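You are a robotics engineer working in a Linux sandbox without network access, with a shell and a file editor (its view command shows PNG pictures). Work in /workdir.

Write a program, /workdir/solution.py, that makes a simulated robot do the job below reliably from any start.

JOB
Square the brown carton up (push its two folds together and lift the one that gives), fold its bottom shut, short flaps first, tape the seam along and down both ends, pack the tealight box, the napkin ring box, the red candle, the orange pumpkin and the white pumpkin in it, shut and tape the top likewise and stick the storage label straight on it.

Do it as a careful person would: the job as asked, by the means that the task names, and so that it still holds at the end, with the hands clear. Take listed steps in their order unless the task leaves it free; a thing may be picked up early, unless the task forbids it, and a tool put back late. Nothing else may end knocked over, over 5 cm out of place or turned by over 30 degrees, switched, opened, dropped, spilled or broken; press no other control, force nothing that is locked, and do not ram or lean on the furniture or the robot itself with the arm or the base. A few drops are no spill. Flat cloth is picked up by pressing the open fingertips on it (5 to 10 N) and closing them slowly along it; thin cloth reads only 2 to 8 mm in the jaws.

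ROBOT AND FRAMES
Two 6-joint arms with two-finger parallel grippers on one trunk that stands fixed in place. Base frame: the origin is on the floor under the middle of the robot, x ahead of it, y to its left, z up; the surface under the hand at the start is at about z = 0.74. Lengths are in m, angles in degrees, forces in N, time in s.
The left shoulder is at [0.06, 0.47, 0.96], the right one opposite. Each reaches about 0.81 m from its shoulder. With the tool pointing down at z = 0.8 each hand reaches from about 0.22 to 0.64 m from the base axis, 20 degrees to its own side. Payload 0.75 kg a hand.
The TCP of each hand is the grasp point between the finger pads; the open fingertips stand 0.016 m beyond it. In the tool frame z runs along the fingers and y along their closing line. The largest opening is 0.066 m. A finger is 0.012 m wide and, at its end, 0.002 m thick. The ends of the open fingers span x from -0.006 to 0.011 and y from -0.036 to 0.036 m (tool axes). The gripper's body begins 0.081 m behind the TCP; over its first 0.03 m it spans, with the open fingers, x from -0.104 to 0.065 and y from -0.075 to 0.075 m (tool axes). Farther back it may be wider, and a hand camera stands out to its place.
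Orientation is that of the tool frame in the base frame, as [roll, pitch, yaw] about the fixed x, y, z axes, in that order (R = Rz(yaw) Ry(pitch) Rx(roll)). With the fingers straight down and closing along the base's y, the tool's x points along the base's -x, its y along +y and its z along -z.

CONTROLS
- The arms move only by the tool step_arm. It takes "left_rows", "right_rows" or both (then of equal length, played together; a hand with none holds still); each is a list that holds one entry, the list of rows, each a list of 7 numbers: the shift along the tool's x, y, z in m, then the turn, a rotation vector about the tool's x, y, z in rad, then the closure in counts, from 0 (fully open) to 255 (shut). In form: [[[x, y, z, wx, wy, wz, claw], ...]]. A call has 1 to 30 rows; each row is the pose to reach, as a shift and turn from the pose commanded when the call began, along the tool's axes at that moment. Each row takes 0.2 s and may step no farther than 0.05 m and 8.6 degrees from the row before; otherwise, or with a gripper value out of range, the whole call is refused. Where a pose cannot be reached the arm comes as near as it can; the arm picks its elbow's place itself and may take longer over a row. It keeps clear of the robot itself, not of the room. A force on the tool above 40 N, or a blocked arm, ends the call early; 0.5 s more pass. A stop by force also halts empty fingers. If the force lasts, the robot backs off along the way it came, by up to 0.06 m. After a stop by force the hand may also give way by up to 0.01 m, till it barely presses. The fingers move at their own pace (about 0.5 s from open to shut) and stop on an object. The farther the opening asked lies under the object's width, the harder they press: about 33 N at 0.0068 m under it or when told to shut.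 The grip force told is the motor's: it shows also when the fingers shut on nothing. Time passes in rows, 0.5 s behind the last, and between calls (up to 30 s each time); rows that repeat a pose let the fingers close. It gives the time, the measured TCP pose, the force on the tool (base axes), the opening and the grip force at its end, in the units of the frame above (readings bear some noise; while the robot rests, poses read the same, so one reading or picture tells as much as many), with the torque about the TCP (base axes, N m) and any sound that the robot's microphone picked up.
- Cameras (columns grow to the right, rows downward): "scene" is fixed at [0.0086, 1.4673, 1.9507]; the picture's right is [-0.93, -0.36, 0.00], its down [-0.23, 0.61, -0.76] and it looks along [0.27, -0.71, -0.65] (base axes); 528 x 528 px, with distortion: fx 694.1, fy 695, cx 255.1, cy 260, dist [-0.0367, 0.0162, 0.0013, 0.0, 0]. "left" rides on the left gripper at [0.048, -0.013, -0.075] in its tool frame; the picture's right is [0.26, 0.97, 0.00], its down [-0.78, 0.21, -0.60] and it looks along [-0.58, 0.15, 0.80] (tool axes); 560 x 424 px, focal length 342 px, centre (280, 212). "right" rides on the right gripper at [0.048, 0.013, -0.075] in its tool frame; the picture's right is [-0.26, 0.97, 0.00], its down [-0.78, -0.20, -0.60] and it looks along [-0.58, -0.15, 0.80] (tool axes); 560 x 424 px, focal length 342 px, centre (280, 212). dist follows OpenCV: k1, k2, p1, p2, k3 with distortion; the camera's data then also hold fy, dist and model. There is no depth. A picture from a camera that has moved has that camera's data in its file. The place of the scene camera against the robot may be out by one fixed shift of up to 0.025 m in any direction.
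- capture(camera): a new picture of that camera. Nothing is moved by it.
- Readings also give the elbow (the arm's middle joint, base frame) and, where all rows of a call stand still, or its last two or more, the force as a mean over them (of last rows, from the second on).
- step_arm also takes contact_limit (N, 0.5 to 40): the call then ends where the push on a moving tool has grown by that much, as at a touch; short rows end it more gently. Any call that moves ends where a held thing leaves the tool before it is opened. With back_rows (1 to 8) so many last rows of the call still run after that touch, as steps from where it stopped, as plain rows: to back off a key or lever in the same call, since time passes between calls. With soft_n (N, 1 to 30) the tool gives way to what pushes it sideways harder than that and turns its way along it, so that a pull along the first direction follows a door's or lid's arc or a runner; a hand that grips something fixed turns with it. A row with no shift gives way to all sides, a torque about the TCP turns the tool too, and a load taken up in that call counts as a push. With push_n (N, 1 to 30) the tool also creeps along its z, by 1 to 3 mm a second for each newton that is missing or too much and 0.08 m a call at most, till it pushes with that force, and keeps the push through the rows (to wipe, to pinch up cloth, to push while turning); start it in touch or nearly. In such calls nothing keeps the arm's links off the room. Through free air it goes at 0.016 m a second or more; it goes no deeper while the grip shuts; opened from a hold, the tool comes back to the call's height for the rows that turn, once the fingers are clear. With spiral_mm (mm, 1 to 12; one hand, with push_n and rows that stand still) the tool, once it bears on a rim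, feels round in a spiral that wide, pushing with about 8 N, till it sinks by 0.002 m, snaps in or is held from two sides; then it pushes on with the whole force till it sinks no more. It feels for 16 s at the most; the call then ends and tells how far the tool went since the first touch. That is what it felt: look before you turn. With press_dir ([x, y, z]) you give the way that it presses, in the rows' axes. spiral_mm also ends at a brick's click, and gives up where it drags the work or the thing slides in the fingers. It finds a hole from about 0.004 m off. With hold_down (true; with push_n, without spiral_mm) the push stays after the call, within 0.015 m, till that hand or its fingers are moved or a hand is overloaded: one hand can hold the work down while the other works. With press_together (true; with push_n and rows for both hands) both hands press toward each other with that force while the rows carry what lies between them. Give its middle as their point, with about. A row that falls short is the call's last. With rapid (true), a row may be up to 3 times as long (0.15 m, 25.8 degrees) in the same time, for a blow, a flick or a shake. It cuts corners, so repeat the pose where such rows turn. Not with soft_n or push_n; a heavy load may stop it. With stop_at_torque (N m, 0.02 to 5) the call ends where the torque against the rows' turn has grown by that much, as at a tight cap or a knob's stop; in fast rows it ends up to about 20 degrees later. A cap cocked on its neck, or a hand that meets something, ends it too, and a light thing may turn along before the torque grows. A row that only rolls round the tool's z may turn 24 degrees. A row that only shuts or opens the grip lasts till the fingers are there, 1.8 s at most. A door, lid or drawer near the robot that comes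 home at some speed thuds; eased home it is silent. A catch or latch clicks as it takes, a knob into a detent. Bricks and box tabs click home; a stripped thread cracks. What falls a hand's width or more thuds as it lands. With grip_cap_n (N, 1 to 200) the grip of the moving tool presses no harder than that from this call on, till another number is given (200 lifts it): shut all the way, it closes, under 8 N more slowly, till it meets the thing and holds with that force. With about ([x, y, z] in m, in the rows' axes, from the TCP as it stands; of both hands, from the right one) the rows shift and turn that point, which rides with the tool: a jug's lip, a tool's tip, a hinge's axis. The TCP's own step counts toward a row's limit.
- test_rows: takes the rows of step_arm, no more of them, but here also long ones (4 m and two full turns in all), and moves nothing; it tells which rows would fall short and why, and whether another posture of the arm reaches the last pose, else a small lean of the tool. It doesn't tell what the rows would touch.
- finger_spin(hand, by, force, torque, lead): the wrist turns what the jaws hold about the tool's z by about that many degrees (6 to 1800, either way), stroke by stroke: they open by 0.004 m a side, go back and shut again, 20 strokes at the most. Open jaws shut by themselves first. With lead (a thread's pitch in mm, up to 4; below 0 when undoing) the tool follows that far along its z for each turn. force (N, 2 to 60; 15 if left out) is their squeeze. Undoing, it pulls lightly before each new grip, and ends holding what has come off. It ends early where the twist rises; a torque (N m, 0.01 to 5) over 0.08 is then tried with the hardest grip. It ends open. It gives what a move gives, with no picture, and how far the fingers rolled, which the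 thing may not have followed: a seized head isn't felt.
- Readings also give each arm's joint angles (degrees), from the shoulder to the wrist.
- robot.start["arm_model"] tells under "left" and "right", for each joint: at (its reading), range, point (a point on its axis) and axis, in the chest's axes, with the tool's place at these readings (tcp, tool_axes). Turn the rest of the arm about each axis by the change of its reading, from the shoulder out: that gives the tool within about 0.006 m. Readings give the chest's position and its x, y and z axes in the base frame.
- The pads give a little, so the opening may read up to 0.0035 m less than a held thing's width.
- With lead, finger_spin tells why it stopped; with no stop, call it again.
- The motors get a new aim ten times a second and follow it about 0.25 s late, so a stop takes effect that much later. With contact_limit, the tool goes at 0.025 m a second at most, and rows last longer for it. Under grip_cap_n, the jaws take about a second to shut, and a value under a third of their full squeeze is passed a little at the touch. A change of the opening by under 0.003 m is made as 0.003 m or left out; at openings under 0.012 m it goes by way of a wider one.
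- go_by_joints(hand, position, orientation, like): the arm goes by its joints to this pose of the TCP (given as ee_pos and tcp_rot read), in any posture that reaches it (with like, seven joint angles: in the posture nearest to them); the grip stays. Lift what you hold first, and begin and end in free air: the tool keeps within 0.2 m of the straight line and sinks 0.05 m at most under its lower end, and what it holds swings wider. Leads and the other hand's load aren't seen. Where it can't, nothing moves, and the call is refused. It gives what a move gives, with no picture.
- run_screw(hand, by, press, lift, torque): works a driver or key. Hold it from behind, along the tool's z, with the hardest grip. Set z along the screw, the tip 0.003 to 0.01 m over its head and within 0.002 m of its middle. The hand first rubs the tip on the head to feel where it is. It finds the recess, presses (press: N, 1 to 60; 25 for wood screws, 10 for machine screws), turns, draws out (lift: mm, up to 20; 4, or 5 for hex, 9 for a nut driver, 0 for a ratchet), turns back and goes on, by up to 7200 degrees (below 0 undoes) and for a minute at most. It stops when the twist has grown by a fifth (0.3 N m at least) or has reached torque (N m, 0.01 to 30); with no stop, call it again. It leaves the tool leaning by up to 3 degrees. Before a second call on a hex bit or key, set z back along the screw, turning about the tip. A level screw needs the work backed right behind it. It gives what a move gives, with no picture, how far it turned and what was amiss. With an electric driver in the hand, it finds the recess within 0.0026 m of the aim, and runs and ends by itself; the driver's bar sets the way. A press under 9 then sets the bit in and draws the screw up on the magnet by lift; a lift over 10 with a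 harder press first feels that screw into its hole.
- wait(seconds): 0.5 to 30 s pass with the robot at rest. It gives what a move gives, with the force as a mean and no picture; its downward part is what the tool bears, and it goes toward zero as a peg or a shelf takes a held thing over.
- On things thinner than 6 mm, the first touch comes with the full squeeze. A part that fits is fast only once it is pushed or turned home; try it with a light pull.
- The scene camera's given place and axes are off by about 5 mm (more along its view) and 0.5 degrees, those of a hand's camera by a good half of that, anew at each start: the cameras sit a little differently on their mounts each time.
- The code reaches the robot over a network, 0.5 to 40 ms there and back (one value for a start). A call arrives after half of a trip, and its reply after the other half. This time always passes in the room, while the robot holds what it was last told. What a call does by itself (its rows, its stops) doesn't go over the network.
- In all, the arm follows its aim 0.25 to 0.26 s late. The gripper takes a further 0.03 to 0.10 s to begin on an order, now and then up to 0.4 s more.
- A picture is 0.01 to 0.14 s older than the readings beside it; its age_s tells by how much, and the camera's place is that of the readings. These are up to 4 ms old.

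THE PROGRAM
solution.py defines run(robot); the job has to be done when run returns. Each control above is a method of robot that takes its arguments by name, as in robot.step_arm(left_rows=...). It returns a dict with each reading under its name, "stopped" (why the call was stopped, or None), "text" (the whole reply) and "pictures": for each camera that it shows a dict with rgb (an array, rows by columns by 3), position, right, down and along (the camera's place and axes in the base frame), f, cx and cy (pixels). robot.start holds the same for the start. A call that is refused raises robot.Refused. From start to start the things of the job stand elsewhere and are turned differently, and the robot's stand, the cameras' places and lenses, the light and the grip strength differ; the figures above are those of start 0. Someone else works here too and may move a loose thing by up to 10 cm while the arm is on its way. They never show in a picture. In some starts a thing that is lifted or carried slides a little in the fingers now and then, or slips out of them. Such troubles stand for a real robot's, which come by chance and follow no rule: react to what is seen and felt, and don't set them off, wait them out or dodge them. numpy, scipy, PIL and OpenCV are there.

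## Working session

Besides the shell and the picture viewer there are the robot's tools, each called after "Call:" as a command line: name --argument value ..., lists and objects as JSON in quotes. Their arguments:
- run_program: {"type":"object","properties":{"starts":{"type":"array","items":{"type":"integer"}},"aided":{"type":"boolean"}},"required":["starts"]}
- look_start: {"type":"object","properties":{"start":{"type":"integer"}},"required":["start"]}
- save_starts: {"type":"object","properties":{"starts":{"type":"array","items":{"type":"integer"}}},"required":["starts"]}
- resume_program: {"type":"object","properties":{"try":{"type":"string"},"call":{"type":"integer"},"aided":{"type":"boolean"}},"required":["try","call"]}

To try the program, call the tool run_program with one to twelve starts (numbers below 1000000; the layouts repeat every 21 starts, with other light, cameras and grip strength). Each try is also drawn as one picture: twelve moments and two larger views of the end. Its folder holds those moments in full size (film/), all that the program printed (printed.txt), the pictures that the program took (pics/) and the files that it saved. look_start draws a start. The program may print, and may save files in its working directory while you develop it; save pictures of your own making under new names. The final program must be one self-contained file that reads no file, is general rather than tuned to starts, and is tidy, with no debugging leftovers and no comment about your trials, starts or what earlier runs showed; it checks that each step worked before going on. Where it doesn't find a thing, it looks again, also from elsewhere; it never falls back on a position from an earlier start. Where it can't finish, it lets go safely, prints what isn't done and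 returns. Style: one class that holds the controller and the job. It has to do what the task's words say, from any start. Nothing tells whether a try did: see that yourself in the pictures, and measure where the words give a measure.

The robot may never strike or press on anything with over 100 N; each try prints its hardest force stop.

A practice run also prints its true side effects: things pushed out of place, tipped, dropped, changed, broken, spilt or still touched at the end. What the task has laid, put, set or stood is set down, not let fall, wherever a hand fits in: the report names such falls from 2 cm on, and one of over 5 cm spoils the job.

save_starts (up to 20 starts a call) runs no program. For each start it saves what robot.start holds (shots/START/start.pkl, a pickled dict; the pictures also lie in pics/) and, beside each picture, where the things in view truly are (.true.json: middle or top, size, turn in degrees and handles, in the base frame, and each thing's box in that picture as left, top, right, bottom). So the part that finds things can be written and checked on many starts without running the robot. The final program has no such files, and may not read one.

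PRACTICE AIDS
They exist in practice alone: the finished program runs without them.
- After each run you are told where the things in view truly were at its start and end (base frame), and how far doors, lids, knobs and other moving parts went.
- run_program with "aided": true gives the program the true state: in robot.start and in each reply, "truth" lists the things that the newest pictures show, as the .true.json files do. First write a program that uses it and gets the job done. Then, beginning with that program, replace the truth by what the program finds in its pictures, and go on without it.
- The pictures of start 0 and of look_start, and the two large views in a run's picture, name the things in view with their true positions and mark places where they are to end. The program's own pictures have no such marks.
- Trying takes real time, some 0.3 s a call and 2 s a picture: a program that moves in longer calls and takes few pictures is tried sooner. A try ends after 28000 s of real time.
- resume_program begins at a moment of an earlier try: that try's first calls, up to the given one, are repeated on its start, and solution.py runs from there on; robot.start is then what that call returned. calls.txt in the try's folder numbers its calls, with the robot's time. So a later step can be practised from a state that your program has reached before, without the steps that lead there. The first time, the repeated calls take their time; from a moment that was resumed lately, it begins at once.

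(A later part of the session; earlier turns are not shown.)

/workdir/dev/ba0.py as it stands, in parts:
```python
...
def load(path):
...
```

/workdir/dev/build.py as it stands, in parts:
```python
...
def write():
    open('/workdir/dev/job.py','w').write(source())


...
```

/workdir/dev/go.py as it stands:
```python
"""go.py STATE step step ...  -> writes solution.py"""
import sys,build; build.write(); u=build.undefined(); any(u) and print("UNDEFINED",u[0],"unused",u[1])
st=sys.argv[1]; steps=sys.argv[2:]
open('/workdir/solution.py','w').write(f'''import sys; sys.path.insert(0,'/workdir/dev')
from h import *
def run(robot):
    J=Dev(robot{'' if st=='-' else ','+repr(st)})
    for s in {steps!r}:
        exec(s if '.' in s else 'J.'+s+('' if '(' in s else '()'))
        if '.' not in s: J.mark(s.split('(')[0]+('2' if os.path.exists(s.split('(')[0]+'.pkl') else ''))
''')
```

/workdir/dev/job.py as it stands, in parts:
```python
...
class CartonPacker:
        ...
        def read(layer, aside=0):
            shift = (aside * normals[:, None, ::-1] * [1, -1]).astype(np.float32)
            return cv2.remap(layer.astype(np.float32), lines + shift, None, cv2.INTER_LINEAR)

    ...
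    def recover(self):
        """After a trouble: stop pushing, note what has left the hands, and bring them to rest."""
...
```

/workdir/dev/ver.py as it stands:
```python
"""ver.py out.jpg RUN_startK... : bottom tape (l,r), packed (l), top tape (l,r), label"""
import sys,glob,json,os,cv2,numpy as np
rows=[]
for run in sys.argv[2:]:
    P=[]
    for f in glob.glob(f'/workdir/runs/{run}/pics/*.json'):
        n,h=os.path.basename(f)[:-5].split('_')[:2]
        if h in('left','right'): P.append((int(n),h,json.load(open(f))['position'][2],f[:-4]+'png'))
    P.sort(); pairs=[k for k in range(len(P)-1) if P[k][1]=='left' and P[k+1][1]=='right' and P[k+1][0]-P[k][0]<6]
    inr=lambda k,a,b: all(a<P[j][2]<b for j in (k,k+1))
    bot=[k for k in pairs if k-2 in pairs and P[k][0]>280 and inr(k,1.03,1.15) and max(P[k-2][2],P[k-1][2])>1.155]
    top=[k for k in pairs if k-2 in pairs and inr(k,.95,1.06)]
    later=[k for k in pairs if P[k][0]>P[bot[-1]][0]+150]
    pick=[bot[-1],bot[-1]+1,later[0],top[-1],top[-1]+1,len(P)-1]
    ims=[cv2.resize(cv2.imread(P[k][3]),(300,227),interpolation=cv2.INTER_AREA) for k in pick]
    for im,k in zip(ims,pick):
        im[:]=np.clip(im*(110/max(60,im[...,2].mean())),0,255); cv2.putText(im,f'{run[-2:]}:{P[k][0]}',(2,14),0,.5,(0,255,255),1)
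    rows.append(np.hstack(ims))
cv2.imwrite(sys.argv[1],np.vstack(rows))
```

View /tmp/v1.jpg

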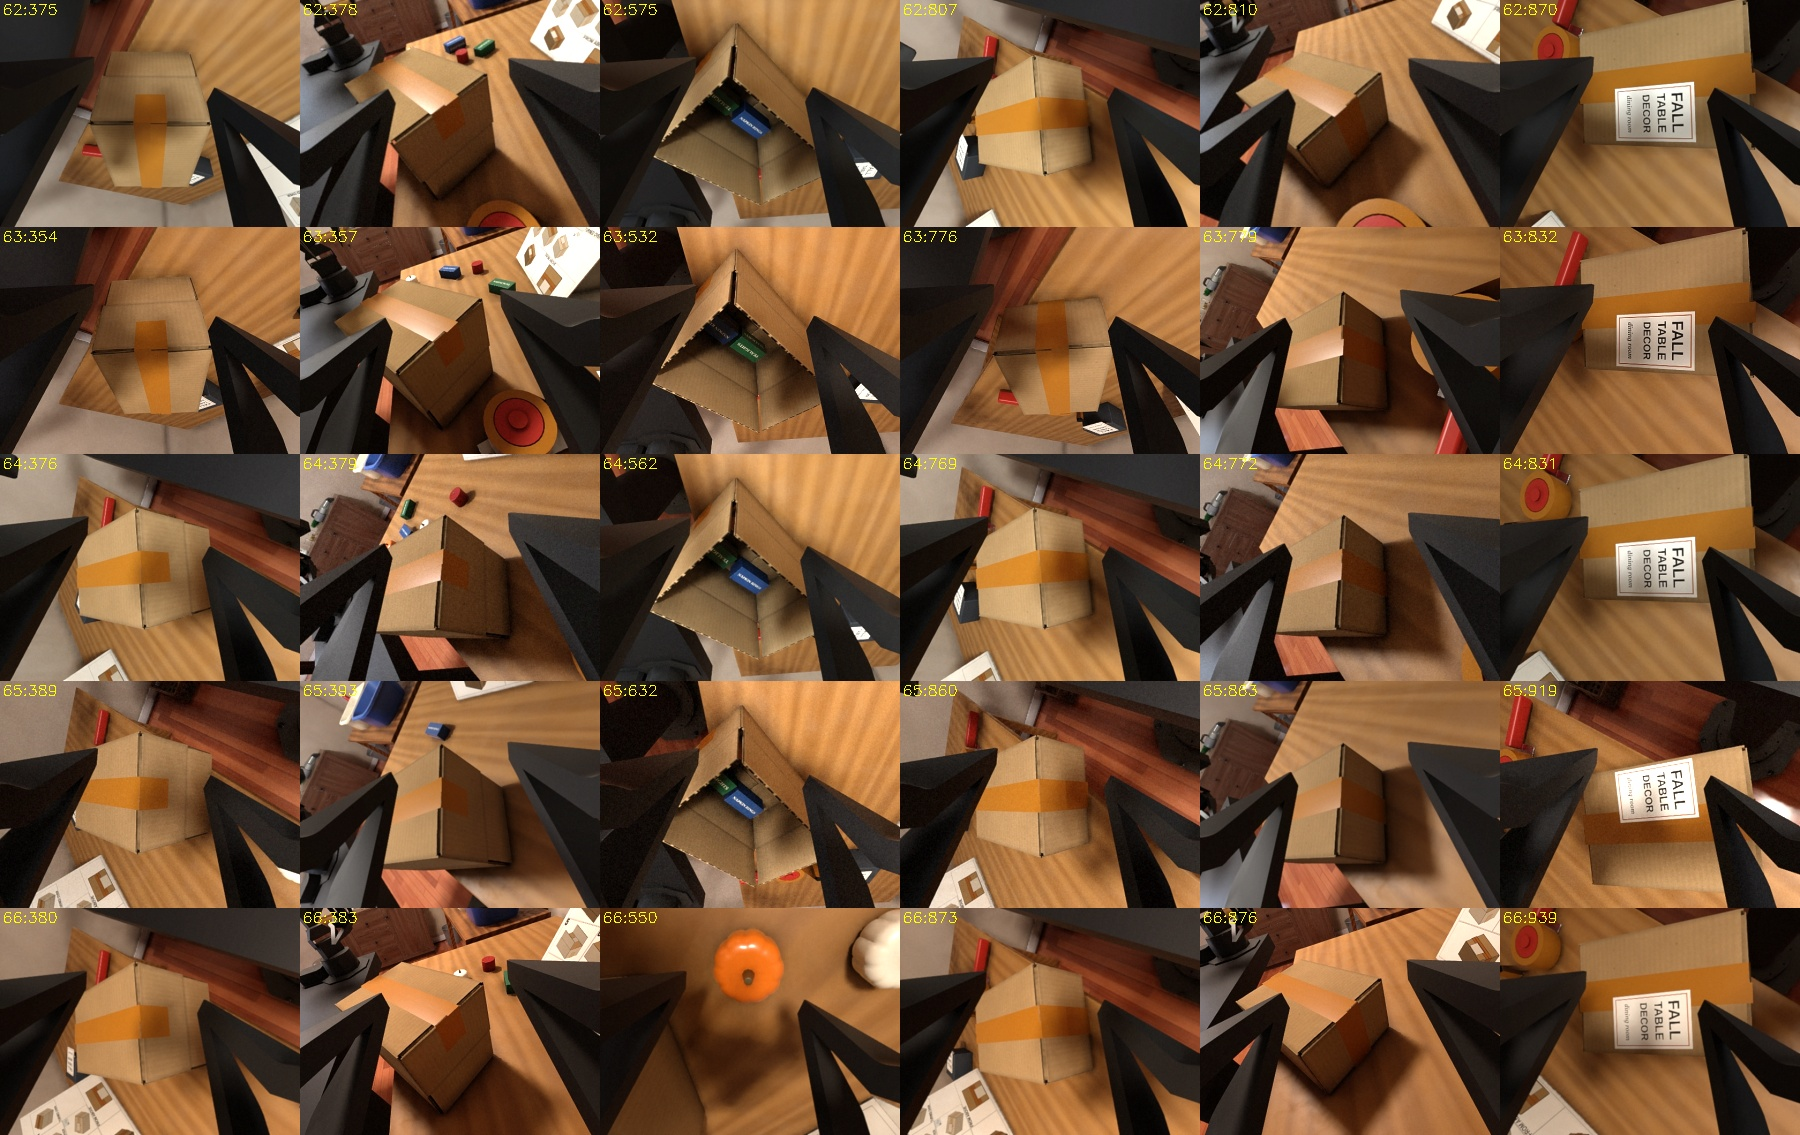

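View /tmp/v2.jpg

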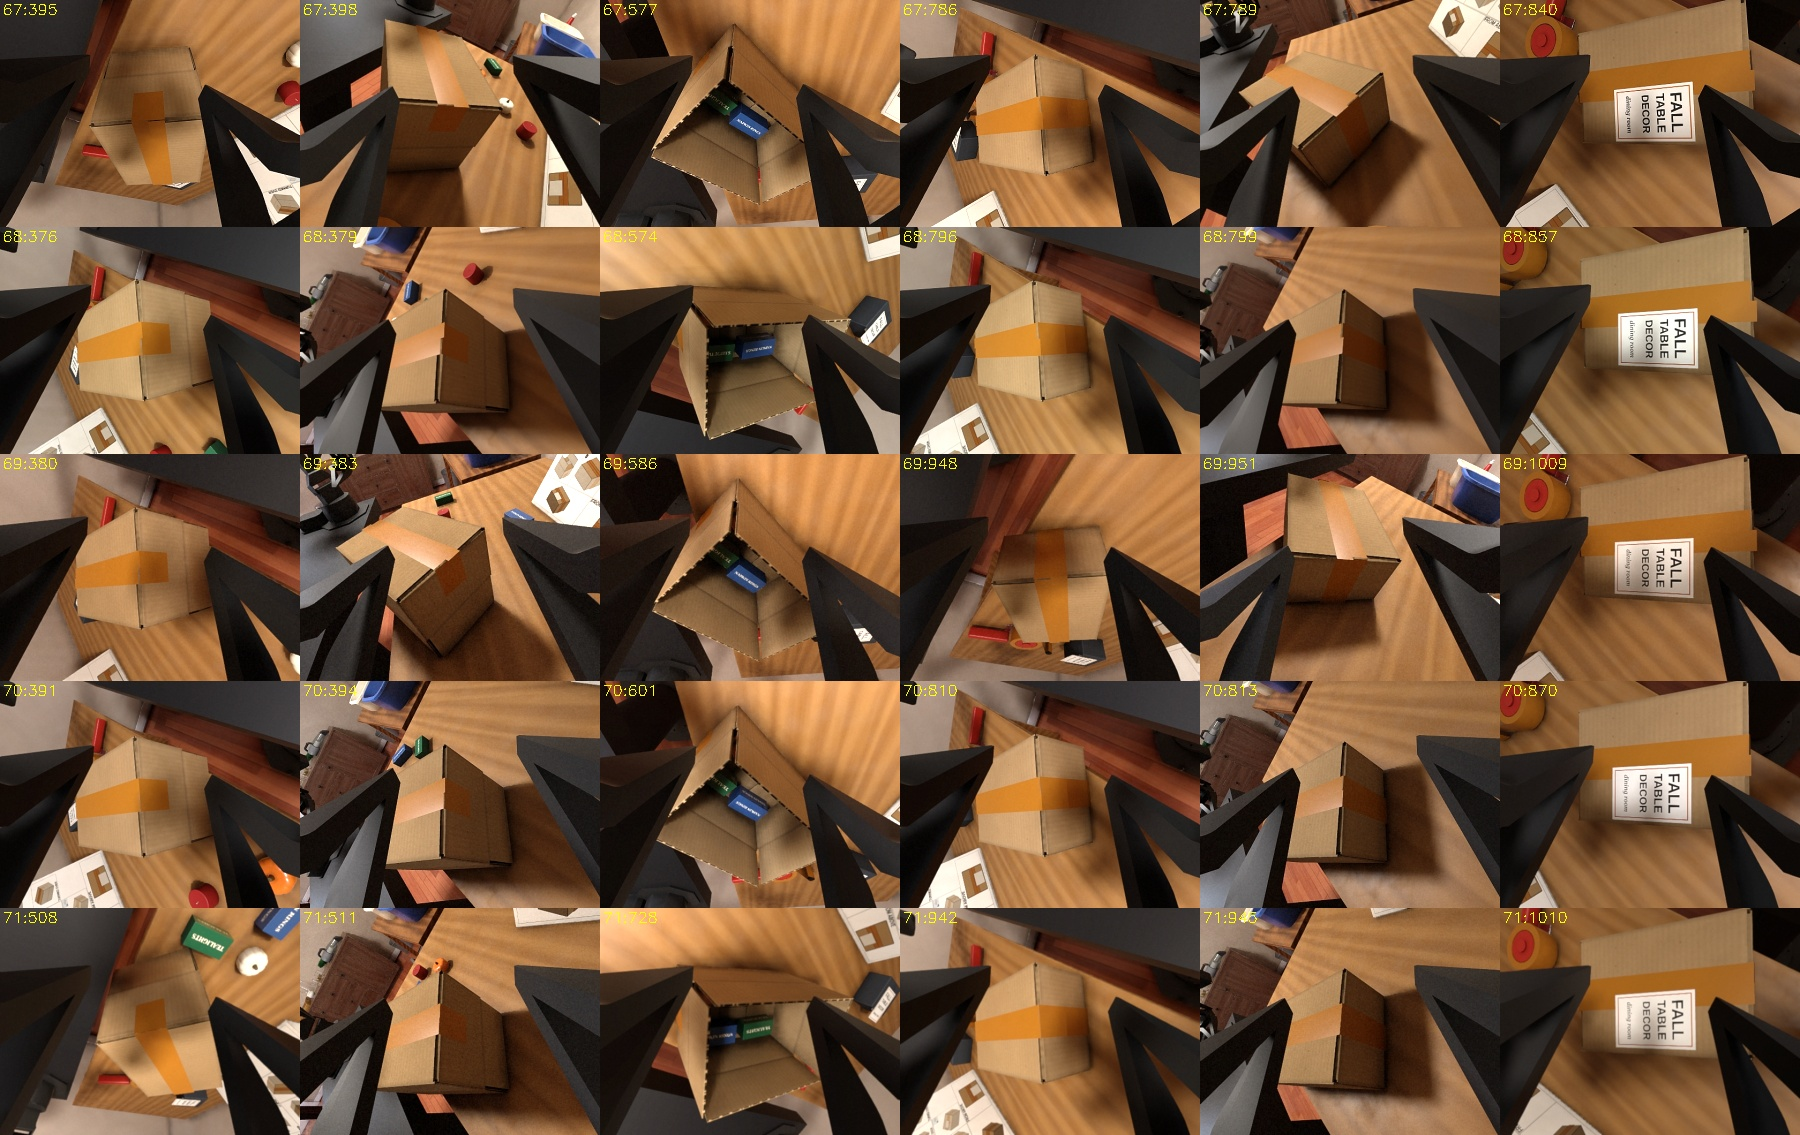

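```bash
cd /workdir/dev; cat > ver2.py <<'EOF'
"""ver2.py out.jpg RUN_startK... : last look into the carton, and the scene at the end"""
import sys,glob,json,os,cv2,numpy as np
tiles=[]
for run in sys.argv[2:]:
    P=[]
    for f in glob.glob(f'/workdir/runs/{run}/pics/*.json'):
        n,h=os.path.basename(f)[:-5].split('_')[:2]; d=json.load(open(f))
        if h in('left','right'): P.append((int(n),h,d,f[:-4]+'png'))
    P.sort(key=lambda p:p[0])
    ins=[p for k,p in enumerate(P[:-1]) if p[1]=='right' and p[2]['along'][2]<-.9 and p[2]['position'][1]>-.25 and p[2]['position'][2]>1.03 and all(P[k-j][1]=='left' for j in (1,2,3))]
    a=cv2.resize(cv2.imread(ins[-1][3]),(330,250),interpolation=cv2.INTER_AREA); a=np.uint8(255*(a/255)**.6)
    b=cv2.imread(sorted(glob.glob(f'/workdir/runs/{run}/film/*.png'))[-1]); b=cv2.resize(b,(330,330),interpolation=cv2.INTER_AREA)
    cv2.putText(a,f'{run[-2:]}:{ins[-1][0]}',(2,14),0,.5,(0,255,255),1); tiles.append(np.vstack([a,b]))
while len(tiles)%5: tiles.append(0*tiles[0])
cv2.imwrite(sys.argv[1],np.vstack([np.hstack(tiles[k:k+5]) for k in range(0,len(tiles),5)]))
EOF
python3 ver2.py /tmp/v1.jpg 113_start{62,63,64,65,66,67,68,69,70,71}; cat ../src/60_pack.py
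```

```text
    # ---------------------------------------------------------------- packing

    @staticmethod
    def item_grip(pitch, yaw, tilt=0, short=0):
        """Tool pose about an item's middle, or short of it: pitched about the jaws' line, and tilted along it."""
        side = turn(Z, yaw) @ turn(Y, tilt)
        return pose(side @ [0, short, 0.007 + abs(tilt) / 3000 + min(short, 0.008)], side @ turn(X, -pitch) @ aim(-Z, X))

    def inside(self, frame):
        """Whether a thing lies within the carton's walls."""
        return (np.abs(apply(inverse(self.carton.frame), frame[:3, 3])) < (*HALF, CREASE[0])).all()

    def ways_in(self, name, grip):
        """The choices for lowering an item, held with a grip, into the carton.

        The hand leans across the carton, so that its rail stays in the middle while its fingers reach one of two rows.
        """
        points, half = apply(grip, SHAPES[name][0][1]), SHAPES[name][0][1].max(0)
        outline = [point * [1, 1, 0] for point in block_points(-half, half) if name not in ROUND or np.hypot(*point[:2]) < half[0] + 0.001]
        packed = self.contents()
        walls = [block(frame, -half, half + 0.2 * X) for frame, half in carton_solids(self.carton)[:8]]

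        def held(row, pitch):
            return turn(Y, -23 * row) @ turn(X, -pitch) @ aim(-Z, X)

        def lower(level, row, y, pitch):
            rotation = held(row, pitch)
            bottom = FLOOR + 0.002 + level - CREASE[0] - (points @ rotation.T)[:, 2].min()
            return [self.carton.frame @ pose([0.035 * row, along, z], turned) for along, z, turned in (
                (min(y, 0), 0.19, held(row, 35)), (y, 0.1, rotation), (y, bottom + 0.02, rotation), (y, bottom, rotation))]

        def is_free(level, row, y):
            return clearance(apply(self.carton.frame @ pose([0.045 * row, y, level - 0.026], turn(Z, 90)), outline), packed) > -0.004

        def choices(places):
            free = [(level, row, y) for level, row, y in places if is_free(level, row, y) and not (level and is_free(0, row, y))]
            return self.packer, lower, [(*place, pitch) for place in free for pitch in (0, 10, 20, 25, 30, -6)
                                        if (held(place[1], pitch) @ grip[:3, 2])[2] > (0.86 if name in ROUND else 0.91)], packed + walls, 0.056

        usual = choices([(0, 1, y) for y in (0.06, 0.004, -0.054, -0.062)] if name in ROUND else [(0, -1, y) for y in (0.048, -0.05)])
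        if usual[2] and (self.packer == "left" or self.can(*usual)):
            return usual
        beside, on_top = (choices(itertools.product([level], (-1, 1), np.arange(-0.07, 0.061, 0.01))) for level in (0, 0.04))
        return beside if not packed or self.can(*beside) else on_top

    def ways_to_take(self, name):
        """The choices for taking an item squarely, with a grip that also fits into the carton."""
        def take(*angles):
            grip = self.things[name] @ self.item_grip(*angles)
            return [grip @ pose(-0.06 * Z), grip, pose(0.06 * Z) @ grip]

        plans = {pitch: self.best(*self.ways_in(name, inverse(self.item_grip(pitch, 90)))) for pitch in (0, 10, 20, 30, 40)}
        most = max(plan.room if plan else -1 for plan in plans.values())
        if most < -0.012:
            raise Unfinished(f"no free place for the {name} is within reach")
        pitches = [pitch for pitch, plan in plans.items() if plan and plan.room > min(most, 0) - 0.003]
        yaws = range(0, 360, 20) if name in ROUND else (90, -90)
        return self.packer, take, list(itertools.product(pitches, yaws)), self.room("table", name)

    def take_item(self, name, ways):
        """Grip an item in one of the ways that ways(name) gives, and tell the rest of that path."""
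        hand = self.packer
        self.arms[hand].claw, self.arms[hand].point = OPEN, TIP * Z
        path = self.come_to(hand, name, lambda: self.begin(*ways(name))).path
        self.move(0.06, exact=True, **{hand: path[1]})
        self.grasp(hand, name, 11)
        return path[2:]

    def ways_to_shift(self, name):
        """The choices for moving an item to a free spot near the packing arm.

        A box that can only be gripped askew is not lifted, but turned on the table to point more toward that arm.
        An item that only the fingertips reach is drawn nearer.
        """
        hand, start, solids = self.packer, self.things[name], self.room("table", name)
        spots = [np.array([x, -SIDE[hand] * y, start[2, 3]])
                 for x in np.arange(self.table_edge + 0.07, 0.64, 0.03) for y in np.arange(0.17, 0.55, 0.03)]
        spots = [spot for spot in spots if np.linalg.norm(spot - SHOULDER[hand]) < 0.61 and clearance(spot[None], solids, 0.1) > 0.06]
        spots.sort(key=lambda spot: abs(np.linalg.norm(spot - start[:3, 3]) - 0.08))
        home = (SHOULDER[hand] - start[:3, 3]) * [1, 1, 0]
        nearer = max((start[:3, 3] + 0.045 * turn(Z, bearing) @ unit(home) for bearing in (0, 25, -25, 50, -50)),
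                     key=lambda spot: clearance(spot[None], solids))

        def shift(angles, spot=start[:3, 3], lift=0.001, yaw=0):
            grip = start @ self.item_grip(*angles)
            end = pose(spot, turn(Z, yaw)) @ pose(-start[:3, 3]) @ grip
            return [grip @ pose(-0.06 * Z), grip, pose(lift * Z) @ grip, pose(lift * Z) @ end, end]

        def askew(angles):
            return np.hypot(angles[1] % 180 - 90, angles[2]) * (name not in ROUND)

        def turned(angles, share):
            along, across, _ = home @ start[:3, :3] @ turn(Z, angles[1] + 90)
            return angles, nearer if np.linalg.norm(home) > 0.67 else start[:3, 3], 0.001, share * np.degrees(np.arctan(across / along))

        grips = itertools.product((0, 20, 30, 40), range(0, 360, 10), (0,) if name in ROUND else (0, 12, -12, 22, -22, 26, -26))
        grips = sorted((grip for grip in grips if askew(grip) < 40), key=askew)
        square = self.best(hand, shift, [(grip,) for grip in grips if askew(grip) < 13], solids)
        if square and square.room > -0.008:
            return hand, shift, [(*square.option, spot, lift) for lift in (0.048, 0.002) for spot in spots[:10]], solids
        turning = hand, shift, [turned(grip, share) for shares in ((0.85, 0.5), (0.2,)) for grip in grips for share in shares], solids
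        if self.best(*turning):
            return turning
        far = itertools.product((0.004, 0.012, 0.018, 0.024 if name in ROUND else 0.04), (50, 60), range(0, 360, 10))
        return hand, shift, [((pitch, yaw, 0, short), nearer) for short, pitch, yaw in far if askew((pitch, yaw, 0)) < 35], solids

    def shift_item(self, name):
        hand = self.packer
        self.move(0.08, exact=True, **{hand: self.take_item(name, self.ways_to_shift)})
        self.release(hand)
        self.move(**{hand: self.goal(hand) @ pose(-0.06 * Z)})

    def clear_way(self):
        """Bring items aside that the standing carton would cut off from the left hand."""
        if self.arms["left"].holds:
            self.set_down("left")
        for name in 5 * ITEMS:
            way = np.linspace(SHOULDER["left"][:2], self.things[name][:2, 3])
            if np.linalg.norm(way - WORK_PLACE, axis=1).min() < 0.16:
                self.shift_item(name)

    def look_inside(self, name, near, within):
        """Look down into the open carton, bring its place up to date and tell whether an item shows in it, if only in the shade."""
        view = self.view_of("left", apply(self.carton.frame, -0.04 * Z), 0, 80, 0.36)
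        carton, quality = self.fit_carton([view], self.carton, 0.005, 2, 0, 2)
        self.report_carton(carton, quality, [view])
        if quality < FAIR_FIT or gap(carton.frame, self.carton.frame)[0] > 0.004:
            self.see_carton(("left", "left"), skew=0)
        return any(self.recognise(name, [picture], near, within) and self.inside(self.things[name])
                   for picture in (view, altered(view, rgb=cv2.convertScaleAbs(view.rgb, alpha=2.2), tints=None)))

    def watch_carton(self, hand):
        """Station a hand where it has the carton in view and is out of the other one's way."""
        self.aim_camera(hand, self.carton.frame[:3, 3] + 0.06 * Z, 10, 45, 0.46)

    def pack(self, name):
        """Take an item from the table, with the hand on its side, and set it down in a free place in the carton."""
        arm = self.arms[self.packer]
        if arm.holds and (self.troubles > 1 or not self.can(*self.ways_in(name, arm.grip))):
            self.set_down(self.packer)
        if not arm.holds:
            if self.troubles:
                if self.look_inside(name, self.carton.frame, 0.14):
                    return self.note_packed(name)
                self.locate(self.packer, name)
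                self.rest(*HANDS)
            self.packer = "left" if self.things[name][1, 3] > 0.02 else "right"
            self.arrange("packing")
            self.watch_carton(OTHER[self.packer])
            for _ in range(5):
                if self.can(*self.ways_to_take(name)):
                    break
                self.shift_item(name)
            self.move(0.08, **{self.packer: self.take_item(name, self.ways_to_take)})
        else:
            self.see_carton([OTHER[self.packer]] * 2, skew=0)
            self.watch_carton(OTHER[self.packer])
        self.put_in(self.packer, name)

    def put_in(self, hand, name):
        """Set the item that a hand holds down in the carton."""
        arm = self.arms[hand]
        plan = self.begin(*self.ways_in(name, arm.grip))
        path, row = plan.path, plan.option[1]
        self.check_carton(OTHER[hand])
        for tool in path[1:]:
            self.settle(hand)
            self.move(0.07, 30, **{hand: tool})
            self.st("in", hand[0])
            if self.tool(hand)[2, 3] > tool[2, 3] + 0.012:
                raise Unfinished(f"the {name} does not go down into the carton")
        if arm.width < ITEM_WIDTH[0]:
            raise Unfinished(f"the {name} is no longer in the hand")
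        self.release(hand, min(arm.width + 0.013, 0.064))
        self.things[name] = pose(0.008 * row * self.carton.frame[:3, 0]) @ self.things[name]
        self.move(0.08, 30, **{hand: path[-2::-1]})
        if hand == "right":
            self.rest(hand)
        self.look_inside(name, self.things[name], 0.025)
        self.note_packed(name)

    def note_packed(self, name):
        self.packed[name] = inverse(self.carton.frame) @ self.things.pop(name)Traceback (most recent call last):
  File "/workdir/dev/ver2.py", line 11, in <module>
    a=cv2.resize(cv2.imread(ins[-1][3]),(330,250),interpolation=cv2.INTER_AREA); a=np.uint8(255*(a/255)**.6)
                            ~~~^^^^
IndexError: list index out of range
```

View /tmp/v1.jpg

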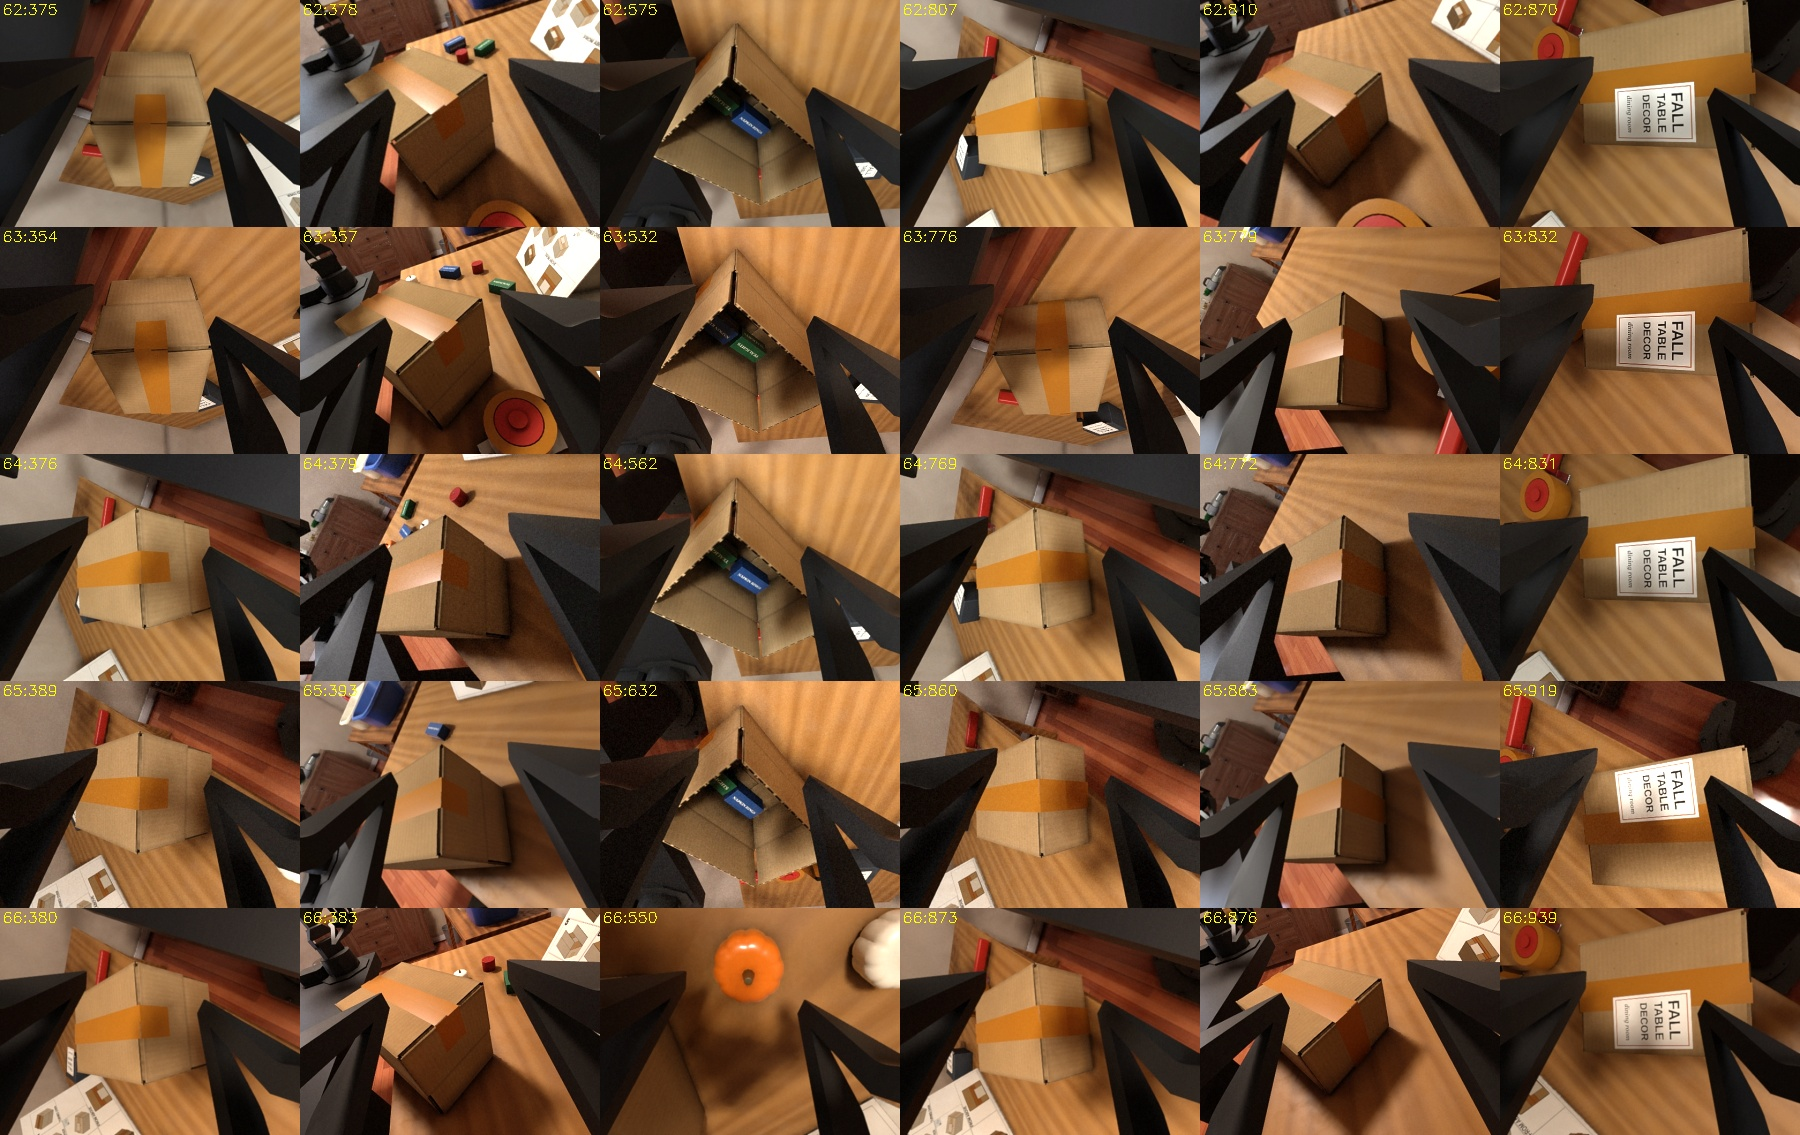

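```bash
cd /workdir/dev; python3 - <<'EOF'
s=open('ver2.py').read()
a=s.index("    ins=["); b=s.index("\n",a)
s=s[:a]+"    ins=[p for k,p in enumerate(P[:-6]) if p[1]=='left' and p[2]['along'][2]<-.9 and p[2]['position'][1]<.14 and 1.05<p[2]['position'][2]<1.2 and P[k-1][1]=='right' and p[0]-P[k-1][0]>7 and P[k-2][1]=='left' and P[k-3][1]=='left']"+s[b:]
s=s.replace("(330,250)","(280,212)").replace("(330,330)","(280,280)")
open('ver2.py','w').write(s)
EOF
python3 ver2.py /tmp/v3.jpg 113_start{62,63,64,65,66,67,68,69,70,71} && echo ok
```

```text
ok
```

View /tmp/v3.jpg

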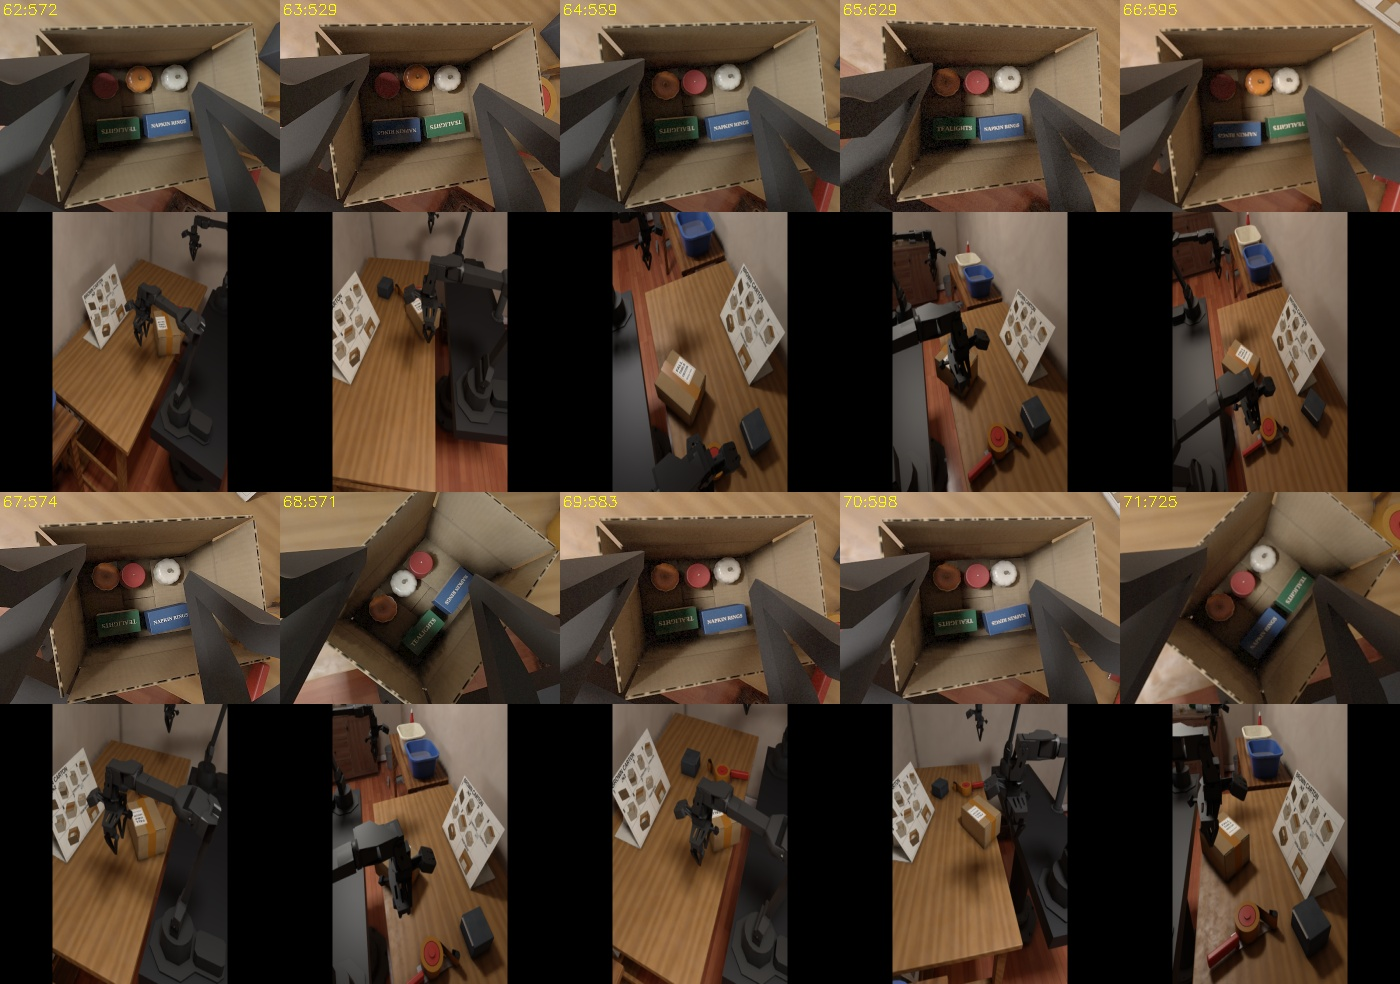

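```bash
cd /workdir/dev; cat > tr.py <<'EOF'
"""tr.py RUN_startK... : where recover() ran in a final run"""
import sys,glob,os
for run in sys.argv[1:]:
    L=[l.split() for l in open(f'/workdir/runs/{run}/calls.txt')]; k=[l[3][0] for l in L]; t=[float(l[1]) for l in L]
    for i in range(3,len(L)):
        if k[i]=='w' and k[i-1]==k[i-2]=='g' and 2.9<t[i]-t[i-1]<3.6:
            print(run,'call',L[i][0],'t',t[i],''.join(k[max(0,i-45):i])+'|'+''.join(k[i:i+60]),[round(t[j]-t[j-1],1) for j in range(i-9,i-3)])
EOF
python3 tr.py 113_start{65,66,67,69,71}; sed -n '1,/def see_seam/p' ../src/50_tape.py
```

```text
113_start65 call 773 t 1256.1 sssssssssssssssssssssssssssssssssssssssssgggg|wssssssswcswcssssssssswcswcswcswcswcswcswcswcscssssssssssswc [1.2, 1.3, 1.6, 3.8, 3.9, 0.7]
113_start66 call 655 t 1094.3 sssswssswcswcswcssscssssssssswcswcswcswcsgggg|wsssswcswcswcswcsswcsscsssssssswcswcssscsssssssswcswcswcswcs [0.0, 2.9, 1.1, 0.0, 5.4, 0.7]
113_start67 call 305 t 515.7 sssssssssssssssssssssssssssssssssssssssssgggg|wssssswcswcswcswcsswcsscsssssssssswcswcswcswcswcswcswcswcswc [5.1, 13.4, 6.6, 0.9, 2.7, 0.7]
113_start69 call 625 t 1043.8 sssssssssssssssssswssswcswcswcssscsssssssgggg|wssssswcswcswcswcsscssssssssssswcswcswcswcssscssssssssssssss [0.8, 1.3, 1.1, 1.9, 2.7, 0.7]
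113_start69 call 789 t 1332.7 ssssssssssssssssssssssswcswcswcswcswcswcswcgg|wssswcswcswcscsssssssswcswcswcswcsssssscssssssssssssssssssss [0.0, 1.6, 1.0, 0.0, 2.7, 1.0]
113_start71 call 227 t 387.3 ssssssssssssssssswssswcswcswcssscssssssssgggg|wsssswcswcswcswcswcswcsswcsssscsssssssssssssssssssssssssssss [1.1, 1.9, 5.9, 15.6, 6.9, 0.7]

    # ---------------------------------------------------------------- taping

    @staticmethod
    def gun_lift(place, grip, last, swivel, first):
        """Tool poses that take the gun off the table, rolled on edge first so that its weight cannot twist it in the pads."""
        edge = pose([ROLLER[0], -0.04, -0.029])
        rolled = [place @ edge @ pose(rotation=turn(Z, yaw) @ turn(X, roll)) @ inverse(edge) @ grip
                  for yaw, roll in np.linspace((0, first), (swivel, last), 4)]
        return [*rolled, pose(0.16 * Z) @ rolled[-1]]

    def at_roller(self, y, z, lean=0, pitch=0):
        """Pose of the right hand from which the gun hangs with its roller at a place in the plane of the seam."""
        rotation = turn(Y, pitch) @ turn(X, -lean) @ np.column_stack([-Z, -Y, -X])
        return self.carton.frame @ at_tip([0, y, z], rotation, ROLLER) @ inverse(self.arms["right"].grip)

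    def hang_gun(self, grip):
        """Note how the gun sits in the right hand."""
        arm = self.arms["right"]
        arm.grip, arm.load, arm.point = grip, (GUN_MASS, apply(grip, GUN_MIDDLE)), apply(grip, ROLLER)

    def fetch_gun(self):
        """Take the gun by its handle, with the fingers slid right up to the roll, where its weight twists it least."""
        arm = self.arms["right"]

        def lift(*turns):
            return self.gun_lift(place, GUN_GRIP, *turns)[1:]

        def take(last, swivel, first):
            grip = self.things[GUN] @ pose(rotation=turn(X, first)) @ GUN_GRIP
            short, beyond = (pose(far * self.things[GUN][:3, 0]) @ grip for far in (-0.011, 0.007))
            return [short @ pose(-0.07 * Z), short, beyond, *self.gun_lift(self.things[GUN], GUN_GRIP, last, swivel, first)[1:]]

        arm.claw, arm.point = OPEN, TIP * Z
        plan = self.come_to("right", GUN, lambda: self.begin("right", take, GUN_TURNS, self.room(GUN)))
        self.move(0.06, exact=True, right=plan.path[1])
        self.claw(3, 200, right=closure(0.027))
        self.move(0.03, right=plan.path[2])
        place = self.things[GUN]
        if self.gun_place is None:
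            self.gun_place = place
        self.grasp("right", GUN, 200)
        self.gun_out = True
        self.weak_grip |= self.reply["right_finger_force"] < WEAK_GRIP
        self.hang_gun(inverse(GUN_GRIP))
        turns = [turns for turns in GUN_TURNS if turns[2] == plan.option[2]]
        self.move(0.06, 30, right=self.plan("right", lift, turns, self.room("table"), arm.width, onward=True).path)
        self.report_gun()

    def return_gun(self):
        """Lay the gun where it was first taken from."""
        arm = self.arms["right"]

        def lay(*turns):
            down = self.gun_lift(pose(0.001 * Z) @ self.gun_place, inverse(arm.grip), *turns)[::-1]
            back = pose(-0.008 * self.gun_place[:3, 0]) @ down[-1]
            return [*down, back, back @ pose(-0.07 * Z)]

        path = self.begin("right", lay, GUN_TURNS, self.room("table"), arm.width).path
        self.move(0.08, exact=True, right=blend(*path[:2], 0.9))
        self.report_gun()
        self.move(0.04, 30, right=path[1:-2])
        self.release("right", 0.03)
        self.move(0.05, right=path[-2])
        arm.claw = OPEN
        self.move(right=path[-1])
        self.tidy_gun()

    def tidy_gun(self):
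        """See to it that the gun lies in its place, right side up."""
        cramped = []
        for tried in range(9):
            self.locate("right", GUN)
            gun = self.things[GUN]
            far, turned = gap(gun @ pose(GUN_MIDDLE), self.gun_place @ pose(GUN_MIDDLE))
            self.say("gun back", far, turned, self.things[GUN][2, :3].round(1))
            if far < 0.02 + 0.002 * tried and turned < 12 + 1.5 * tried:
                self.gun_out = False
                return
            for arm in self.arms.values():
                arm.claw, arm.point = OPEN, TIP * Z
            overturned = gun[2, 2] < -0.7
            if not (self.flip_gun() if overturned else self.steer_gun("right")):
                cramped += [apply(gun, GUN_HUB)] * int(far < 0.2 or tried > 5)
                if not ((overturned and self.steer_gun("right", cramped)) or self.steer_gun("left", cramped)):
                    self.drag_gun(cramped)
                self.rest("left")
        raise Unfinished("the tape gun is not back in its place")

    def gun_slides(self, yaws, shunned=()):
        """The free ways along the table that bring the stray gun toward its place and off some spots, each as a list of motions.

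        From the left half of the table it has to go round behind the carton.
        """
        gun, solids = self.things[GUN], self.room(GUN, "table")
        body, hub = surface(thing_solids(GUN, gun)), pose(apply(gun, GUN_HUB))
        near = min(clearance(body, solids), 0.012) - 0.002
        homes, behind = apply(self.gun_place, [0 * X, GUN_HUB]), np.array([*self.carton.frame[:2, 3], hub[2, 3]]) + 0.17 * X

        def left_over(motion):
            handle, roll = apply(motion @ gun, [0 * X, GUN_HUB])
            detour = np.linalg.norm([roll - behind, behind - homes[1], roll - homes[1]], axis=1) @ [2, 2, -2] * (roll[1] > behind[1])
            return (np.linalg.norm([handle, roll] - homes, axis=1) @ [0.7, 1] + detour
                    - (1.5 if shunned else 0.3) * clearance(handle[None], solids, 0.12) + 10 * max(0, self.table_edge + 0.07 - roll[0])
                    + 4 * sum(max(0, 0.1 - np.linalg.norm(roll - spot)) for spot in shunned))

        def way(shift, yaw, shares):
            return [pose(share * shifts[shift]) @ hub @ pose(rotation=turn(Z, share * yaw)) @ inverse(hub) for share in shares]

        shifts = [(homes[1] - hub[:3, 3]) * [1, 1, 0], *[far * turn(Z, bearing) @ X for far in (0.04, 0.1, 0.18) for bearing in range(0, 360, 20)]]
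        ways = {}
        for shift, yaw in sorted(itertools.product(range(len(shifts)), yaws), key=lambda choice: left_over(*way(*choice, [1]))):
            if len(ways) < 60 and not any(shift == other and abs(yaw - taken) < 1.5 * len(ways) for other, taken in ways):
                motions = way(shift, yaw, np.linspace(0, 1, 11))
                if all(clearance(apply(motion, body), solids) > near for motion in motions[::-1]):
                    ways[shift, yaw] = motions
        return list(ways.values())

    def pinch_gun(self, hand, path_of, options, tilts=(0,)):
        """Pinch the stray gun's handle from above, if there is room for that and for one of some paths on; gives the plan."""
        def grip_of(tilt, jaws, pitch):
            across = unit(np.cross(self.things[GUN][:3, 0], Z))
            spot = np.maximum(apply(self.things[GUN], 0.01 * X), [-1, -1, TABLE + 0.025 + abs(tilt) / 5000])
            return at_tip(spot, turn(np.cross(Z, across), tilt) @ turn(across, pitch) @ aim(-Z, jaws * across), PINCH)

        def pinch(stance, *option):
            path = path_of(grip_of(*stance), *option)
            return [path[0] @ pose(-0.07 * Z), *path, path[-1] @ pose(-0.07 * Z)]

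        stances = [stance for stance in itertools.product(tilts, (1, -1), (0, 25, -25, 45, -45))
                   if clearance(apply(grip_of(*stance), HAND_POINTS), thing_solids(GUN, self.things[GUN])) > 0.012
                   and any(self.margin(hand, q, self.room(GUN), 0.05) > 0.007 for q in self.postures(hand, grip_of(*stance)))]
        choices = hand, pinch, [(stance, *option) for option in options for stance in stances[:10]], self.room(GUN), 0.05
        found = self.best(*choices)
        if found is None or found.room < 0.007:
            return None
        self.rest(OTHER[hand])
        found = self.come_to(hand, GUN, lambda: self.begin(*choices))
        self.claw(**{hand: closure(0.05)})
        self.move(0.05, exact=True, **{hand: found.path[1]})
        self.claw(6, 18, **{hand: SHUT})
        if not 0.017 < self.arms[hand].width < 0.036:
            raise Unfinished("the fingers miss the tape gun's handle")
        return found

    def steer_gun(self, hand, shunned=()):
        """Slide the stray gun toward its place by its handle, and tip it over there if it stands on edge; tell whether there was room."""
        def steer(grip, way):
            gun = way[-1] @ self.things[GUN]
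            foot = pose([*apply(gun, np.subtract(GUN_HUB, 0.024 * Z))[:2], TABLE])
            tilts = [foot @ pose(rotation=turn(np.cross(gun[:3, 2], Z), tilt)) @ inverse(foot) @ way[-1] for tilt in (22, 44)]
            return [motion @ grip for motion in way + tilts * int(abs(gun[2, 2]) < 0.5)]

        ways = [(way,) for way in self.gun_slides(range(-200, 201, 5), shunned)]
        plan = self.pinch_gun(hand, steer, ways) or self.pinch_gun(hand, steer, ways, (22, -22))
        if plan:
            self.move(0.07, 35, **{hand: [*plan.path[2:-1], plan.path[-2]]})
            self.things[GUN] = self.resting(GUN, plan.path[-2] @ inverse(plan.path[1]) @ self.things[GUN])
            self.claw(3, 200, **{hand: closure(0.05)})
            self.move(**{hand: plan.path[-1]})
        return bool(plan)

    def drag_gun(self, shunned):
        """Press on the stray gun's roll with the hand that reaches it, and drag it toward its place."""
        gun, solids, ways = self.things[GUN], self.room(GUN, "table"), self.gun_slides([0], shunned)[:30]
        hub, flat = apply(gun, GUN_HUB), abs(gun[2, 2]) > 0.7
        hub[2] = hub[2] + 0.024 if flat else apply(gun, ROLL)[:, 2].max()

        def drag(hand, motion, lean, jaws):
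            across = unit(np.cross(SHOULDER[hand] - hub, Z))
            start = at_tip(hub, turn(across, -lean) @ aim(-Z, turn(Z, jaws) @ across))
            return [pose(0.05 * Z) @ start, start, motion @ start, pose(0.05 * Z) @ motion @ start]

        stances = [*itertools.product((10, 30, 50), (0, 180)), *itertools.product([0], (45, -45, 90, -90, 135, -135))]
        options = {hand: [(hand, way[-1], *stance) for way in ways for stance in stances] for hand in HANDS}
        solids.append(block(gun, [-0.047, -0.01, -0.014], [0.04, 0.01, 0.014]))
        hand = "right" if self.can("right", drag, options["right"], solids) else "left"
        self.rest(OTHER[hand])
        self.arms[hand].claw = closure(0.05 if flat else 0.02)
        path = self.begin(hand, drag, options[hand], solids).path
        self.move(0.04, **{hand: path[1]})
        pull = 4 * unit((path[2] - path[1])[:3, 3] + 0.01 * Z) - 8 * Z
        for stage, push in ((1, -8 * Z), (1, pull), (2, pull), (2, pull), (2, 0 * Z), (3, 0 * Z)):
            self.move(0.05, pushes={hand: push}, **{hand: [path[stage]] * 2})
        self.things[GUN] = path[2] @ inverse(path[1]) @ gun

    def flip_gun(self):
        """Lift the overturned gun so that it dangles, turn it round, set its head down and draw it flat; tell whether there was room."""
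        def lay(place, jaws, length):
            return [place @ at_tip([0.29 - (length + 0.05) * np.sin(angle), 0, max(length * np.cos(angle) - 0.029, 0.002)],
                                   turn(Y, 25 * angle - 45) @ aim(-Z, jaws * Y), PINCH) for angle in np.linspace(0, 1.5, 8)]

        def flip(grip, place, sense):
            ahead = unit(self.things[GUN][:3, 0] * [1, 1, 0])
            up = [pose(0.25 * (1 - np.cos(angle)) * ahead + 0.275 * np.sin(angle) * Z) @ grip for angle in (0, 0.45, 0.9, 1.4)]
            down = lay(place, np.sign(grip[:3, 1] @ np.cross(ahead, Z)), 0.285)
            swing = rotvec(down[0][:3, :3] @ grip[:3, :3].T)
            swing -= (sense * swing[2] < 0) * 2 * np.pi * unit(swing)
            over = [at_tip(apply(up[-1], PINCH) * (1 - share) + apply(down[0], PINCH) * share + 0.02 * Z,
                           turn(swing, np.degrees(share)) @ grip[:3, :3], PINCH) for share in np.linspace(0, 1, 6)]
            return [*up, *over, down[0], *lay(place, np.sign(down[0][:3, 1] @ place[:3, 1]), 0.25)]

        places = [pose(-aside * Y) @ self.gun_place @ pose(rotation=turn(Z, yaw)) for aside in (0, 0.12) for yaw in (0, -35, -70, 35)]
        plan = self.pinch_gun("right", flip, [(place, sense) for place in places for sense in (1, -1) if clearance(
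            surface(thing_solids(GUN, place @ pose(0.06 * X))), self.room(GUN, "table")) > 0.025])
        if plan:
            path, place = plan.path, plan.option[1]
            self.move(0.08, pushes={"right": 9.81 * GUN_MASS * Z}, right=path[2:5])
            self.move(0.08, 35, right=path[5:12])
            self.feel(-Z, 0.06, "right")
            length = apply(self.tool("right"), PINCH)[2] - TABLE + 0.003
            self.move(0.07, pushes={"right": 0 * Z}, right=lay(place, np.sign(path[-1][:3, 1] @ place[:3, 1]), length))
            self.things[GUN] = place
            self.claw(3, 200, right=closure(0.05))
            self.move(right=path[-1])
        return bool(plan)

    def measure_gun(self):
        """Show the gun to the left camera, to learn just how it hangs in the right hand; tell whether it hangs well."""
        self.rest("right")
        tool, grip = self.tool("right"), self.arms["right"].grip
        views = [self.view_of("left", apply(tool @ grip, 0.1 * X), bearing, 15, 0.33) for bearing in (-25, 15)]
        fits = []
        for twist in (0, 12, -12, 24, 36, 48, 60):
            fits.append(self.fit_thing(GUN, views, tool @ pose(rotation=turn(Y, -twist)) @ grip, (0.006, 0.002, 0.005, 0.03, 0.07, 0.02)))
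            frame, quality = max(fits, key=lambda fit: fit[1])
            if quality > GOOD_FIT:
                break
        self.report_gun(frame, quality, views)
        if quality > 0.15:
            self.hang_gun(inverse(self.tool("right")) @ frame)
        return quality > 0.25 and np.less(gap(frame @ GUN_GRIP, tool), (0.015, 10)).all()

    def ready_gun(self):
        """Have the gun hang well in the right hand, putting it down and taking it anew if it does not."""
        for _ in range(3):
            if not self.arms["right"].holds:
                self.fetch_gun()
            if self.measure_gun():
                return
            self.return_gun()
        raise Unfinished("the tape gun does not hang as it should")

    def see_seam(self):
```

```bash
cd /workdir/dev; cat > _m.py <<'EOF'
import glob,json,os,cv2,numpy as np
rows=[]
for run in ('113_start63','113_start68'):
    P=[]
    for f in glob.glob(f'/workdir/runs/{run}/pics/*.json'):
        n,h=os.path.basename(f)[:-5].split('_')[:2]; d=json.load(open(f))
        if h in('left','right'): P.append((int(n),h,d,f[:-4]+'png'))
    P.sort(key=lambda p:p[0])
    ins=[p for k,p in enumerate(P[:-6]) if p[1]=='left' and p[2]['along'][2]<-.9 and p[2]['position'][1]<.14 and 1.05<p[2]['position'][2]<1.2 and P[k-1][1]=='right' and p[0]-P[k-1][0]>7 and P[k-2][1]=='left' and P[k-3][1]=='left'][-5:]
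    rows.append(np.hstack([np.uint8(255*(cv2.resize(cv2.imread(p[3])[70:350,130:430],(180,168),interpolation=cv2.INTER_AREA)/255)**.6) for p in ins]))
cv2.imwrite('/tmp/v4.jpg',np.vstack(rows))
EOF
python3 _m.py; python3 go.py - 'J.LETGO=1' 'J.work()'
```

```text
(no output)
```

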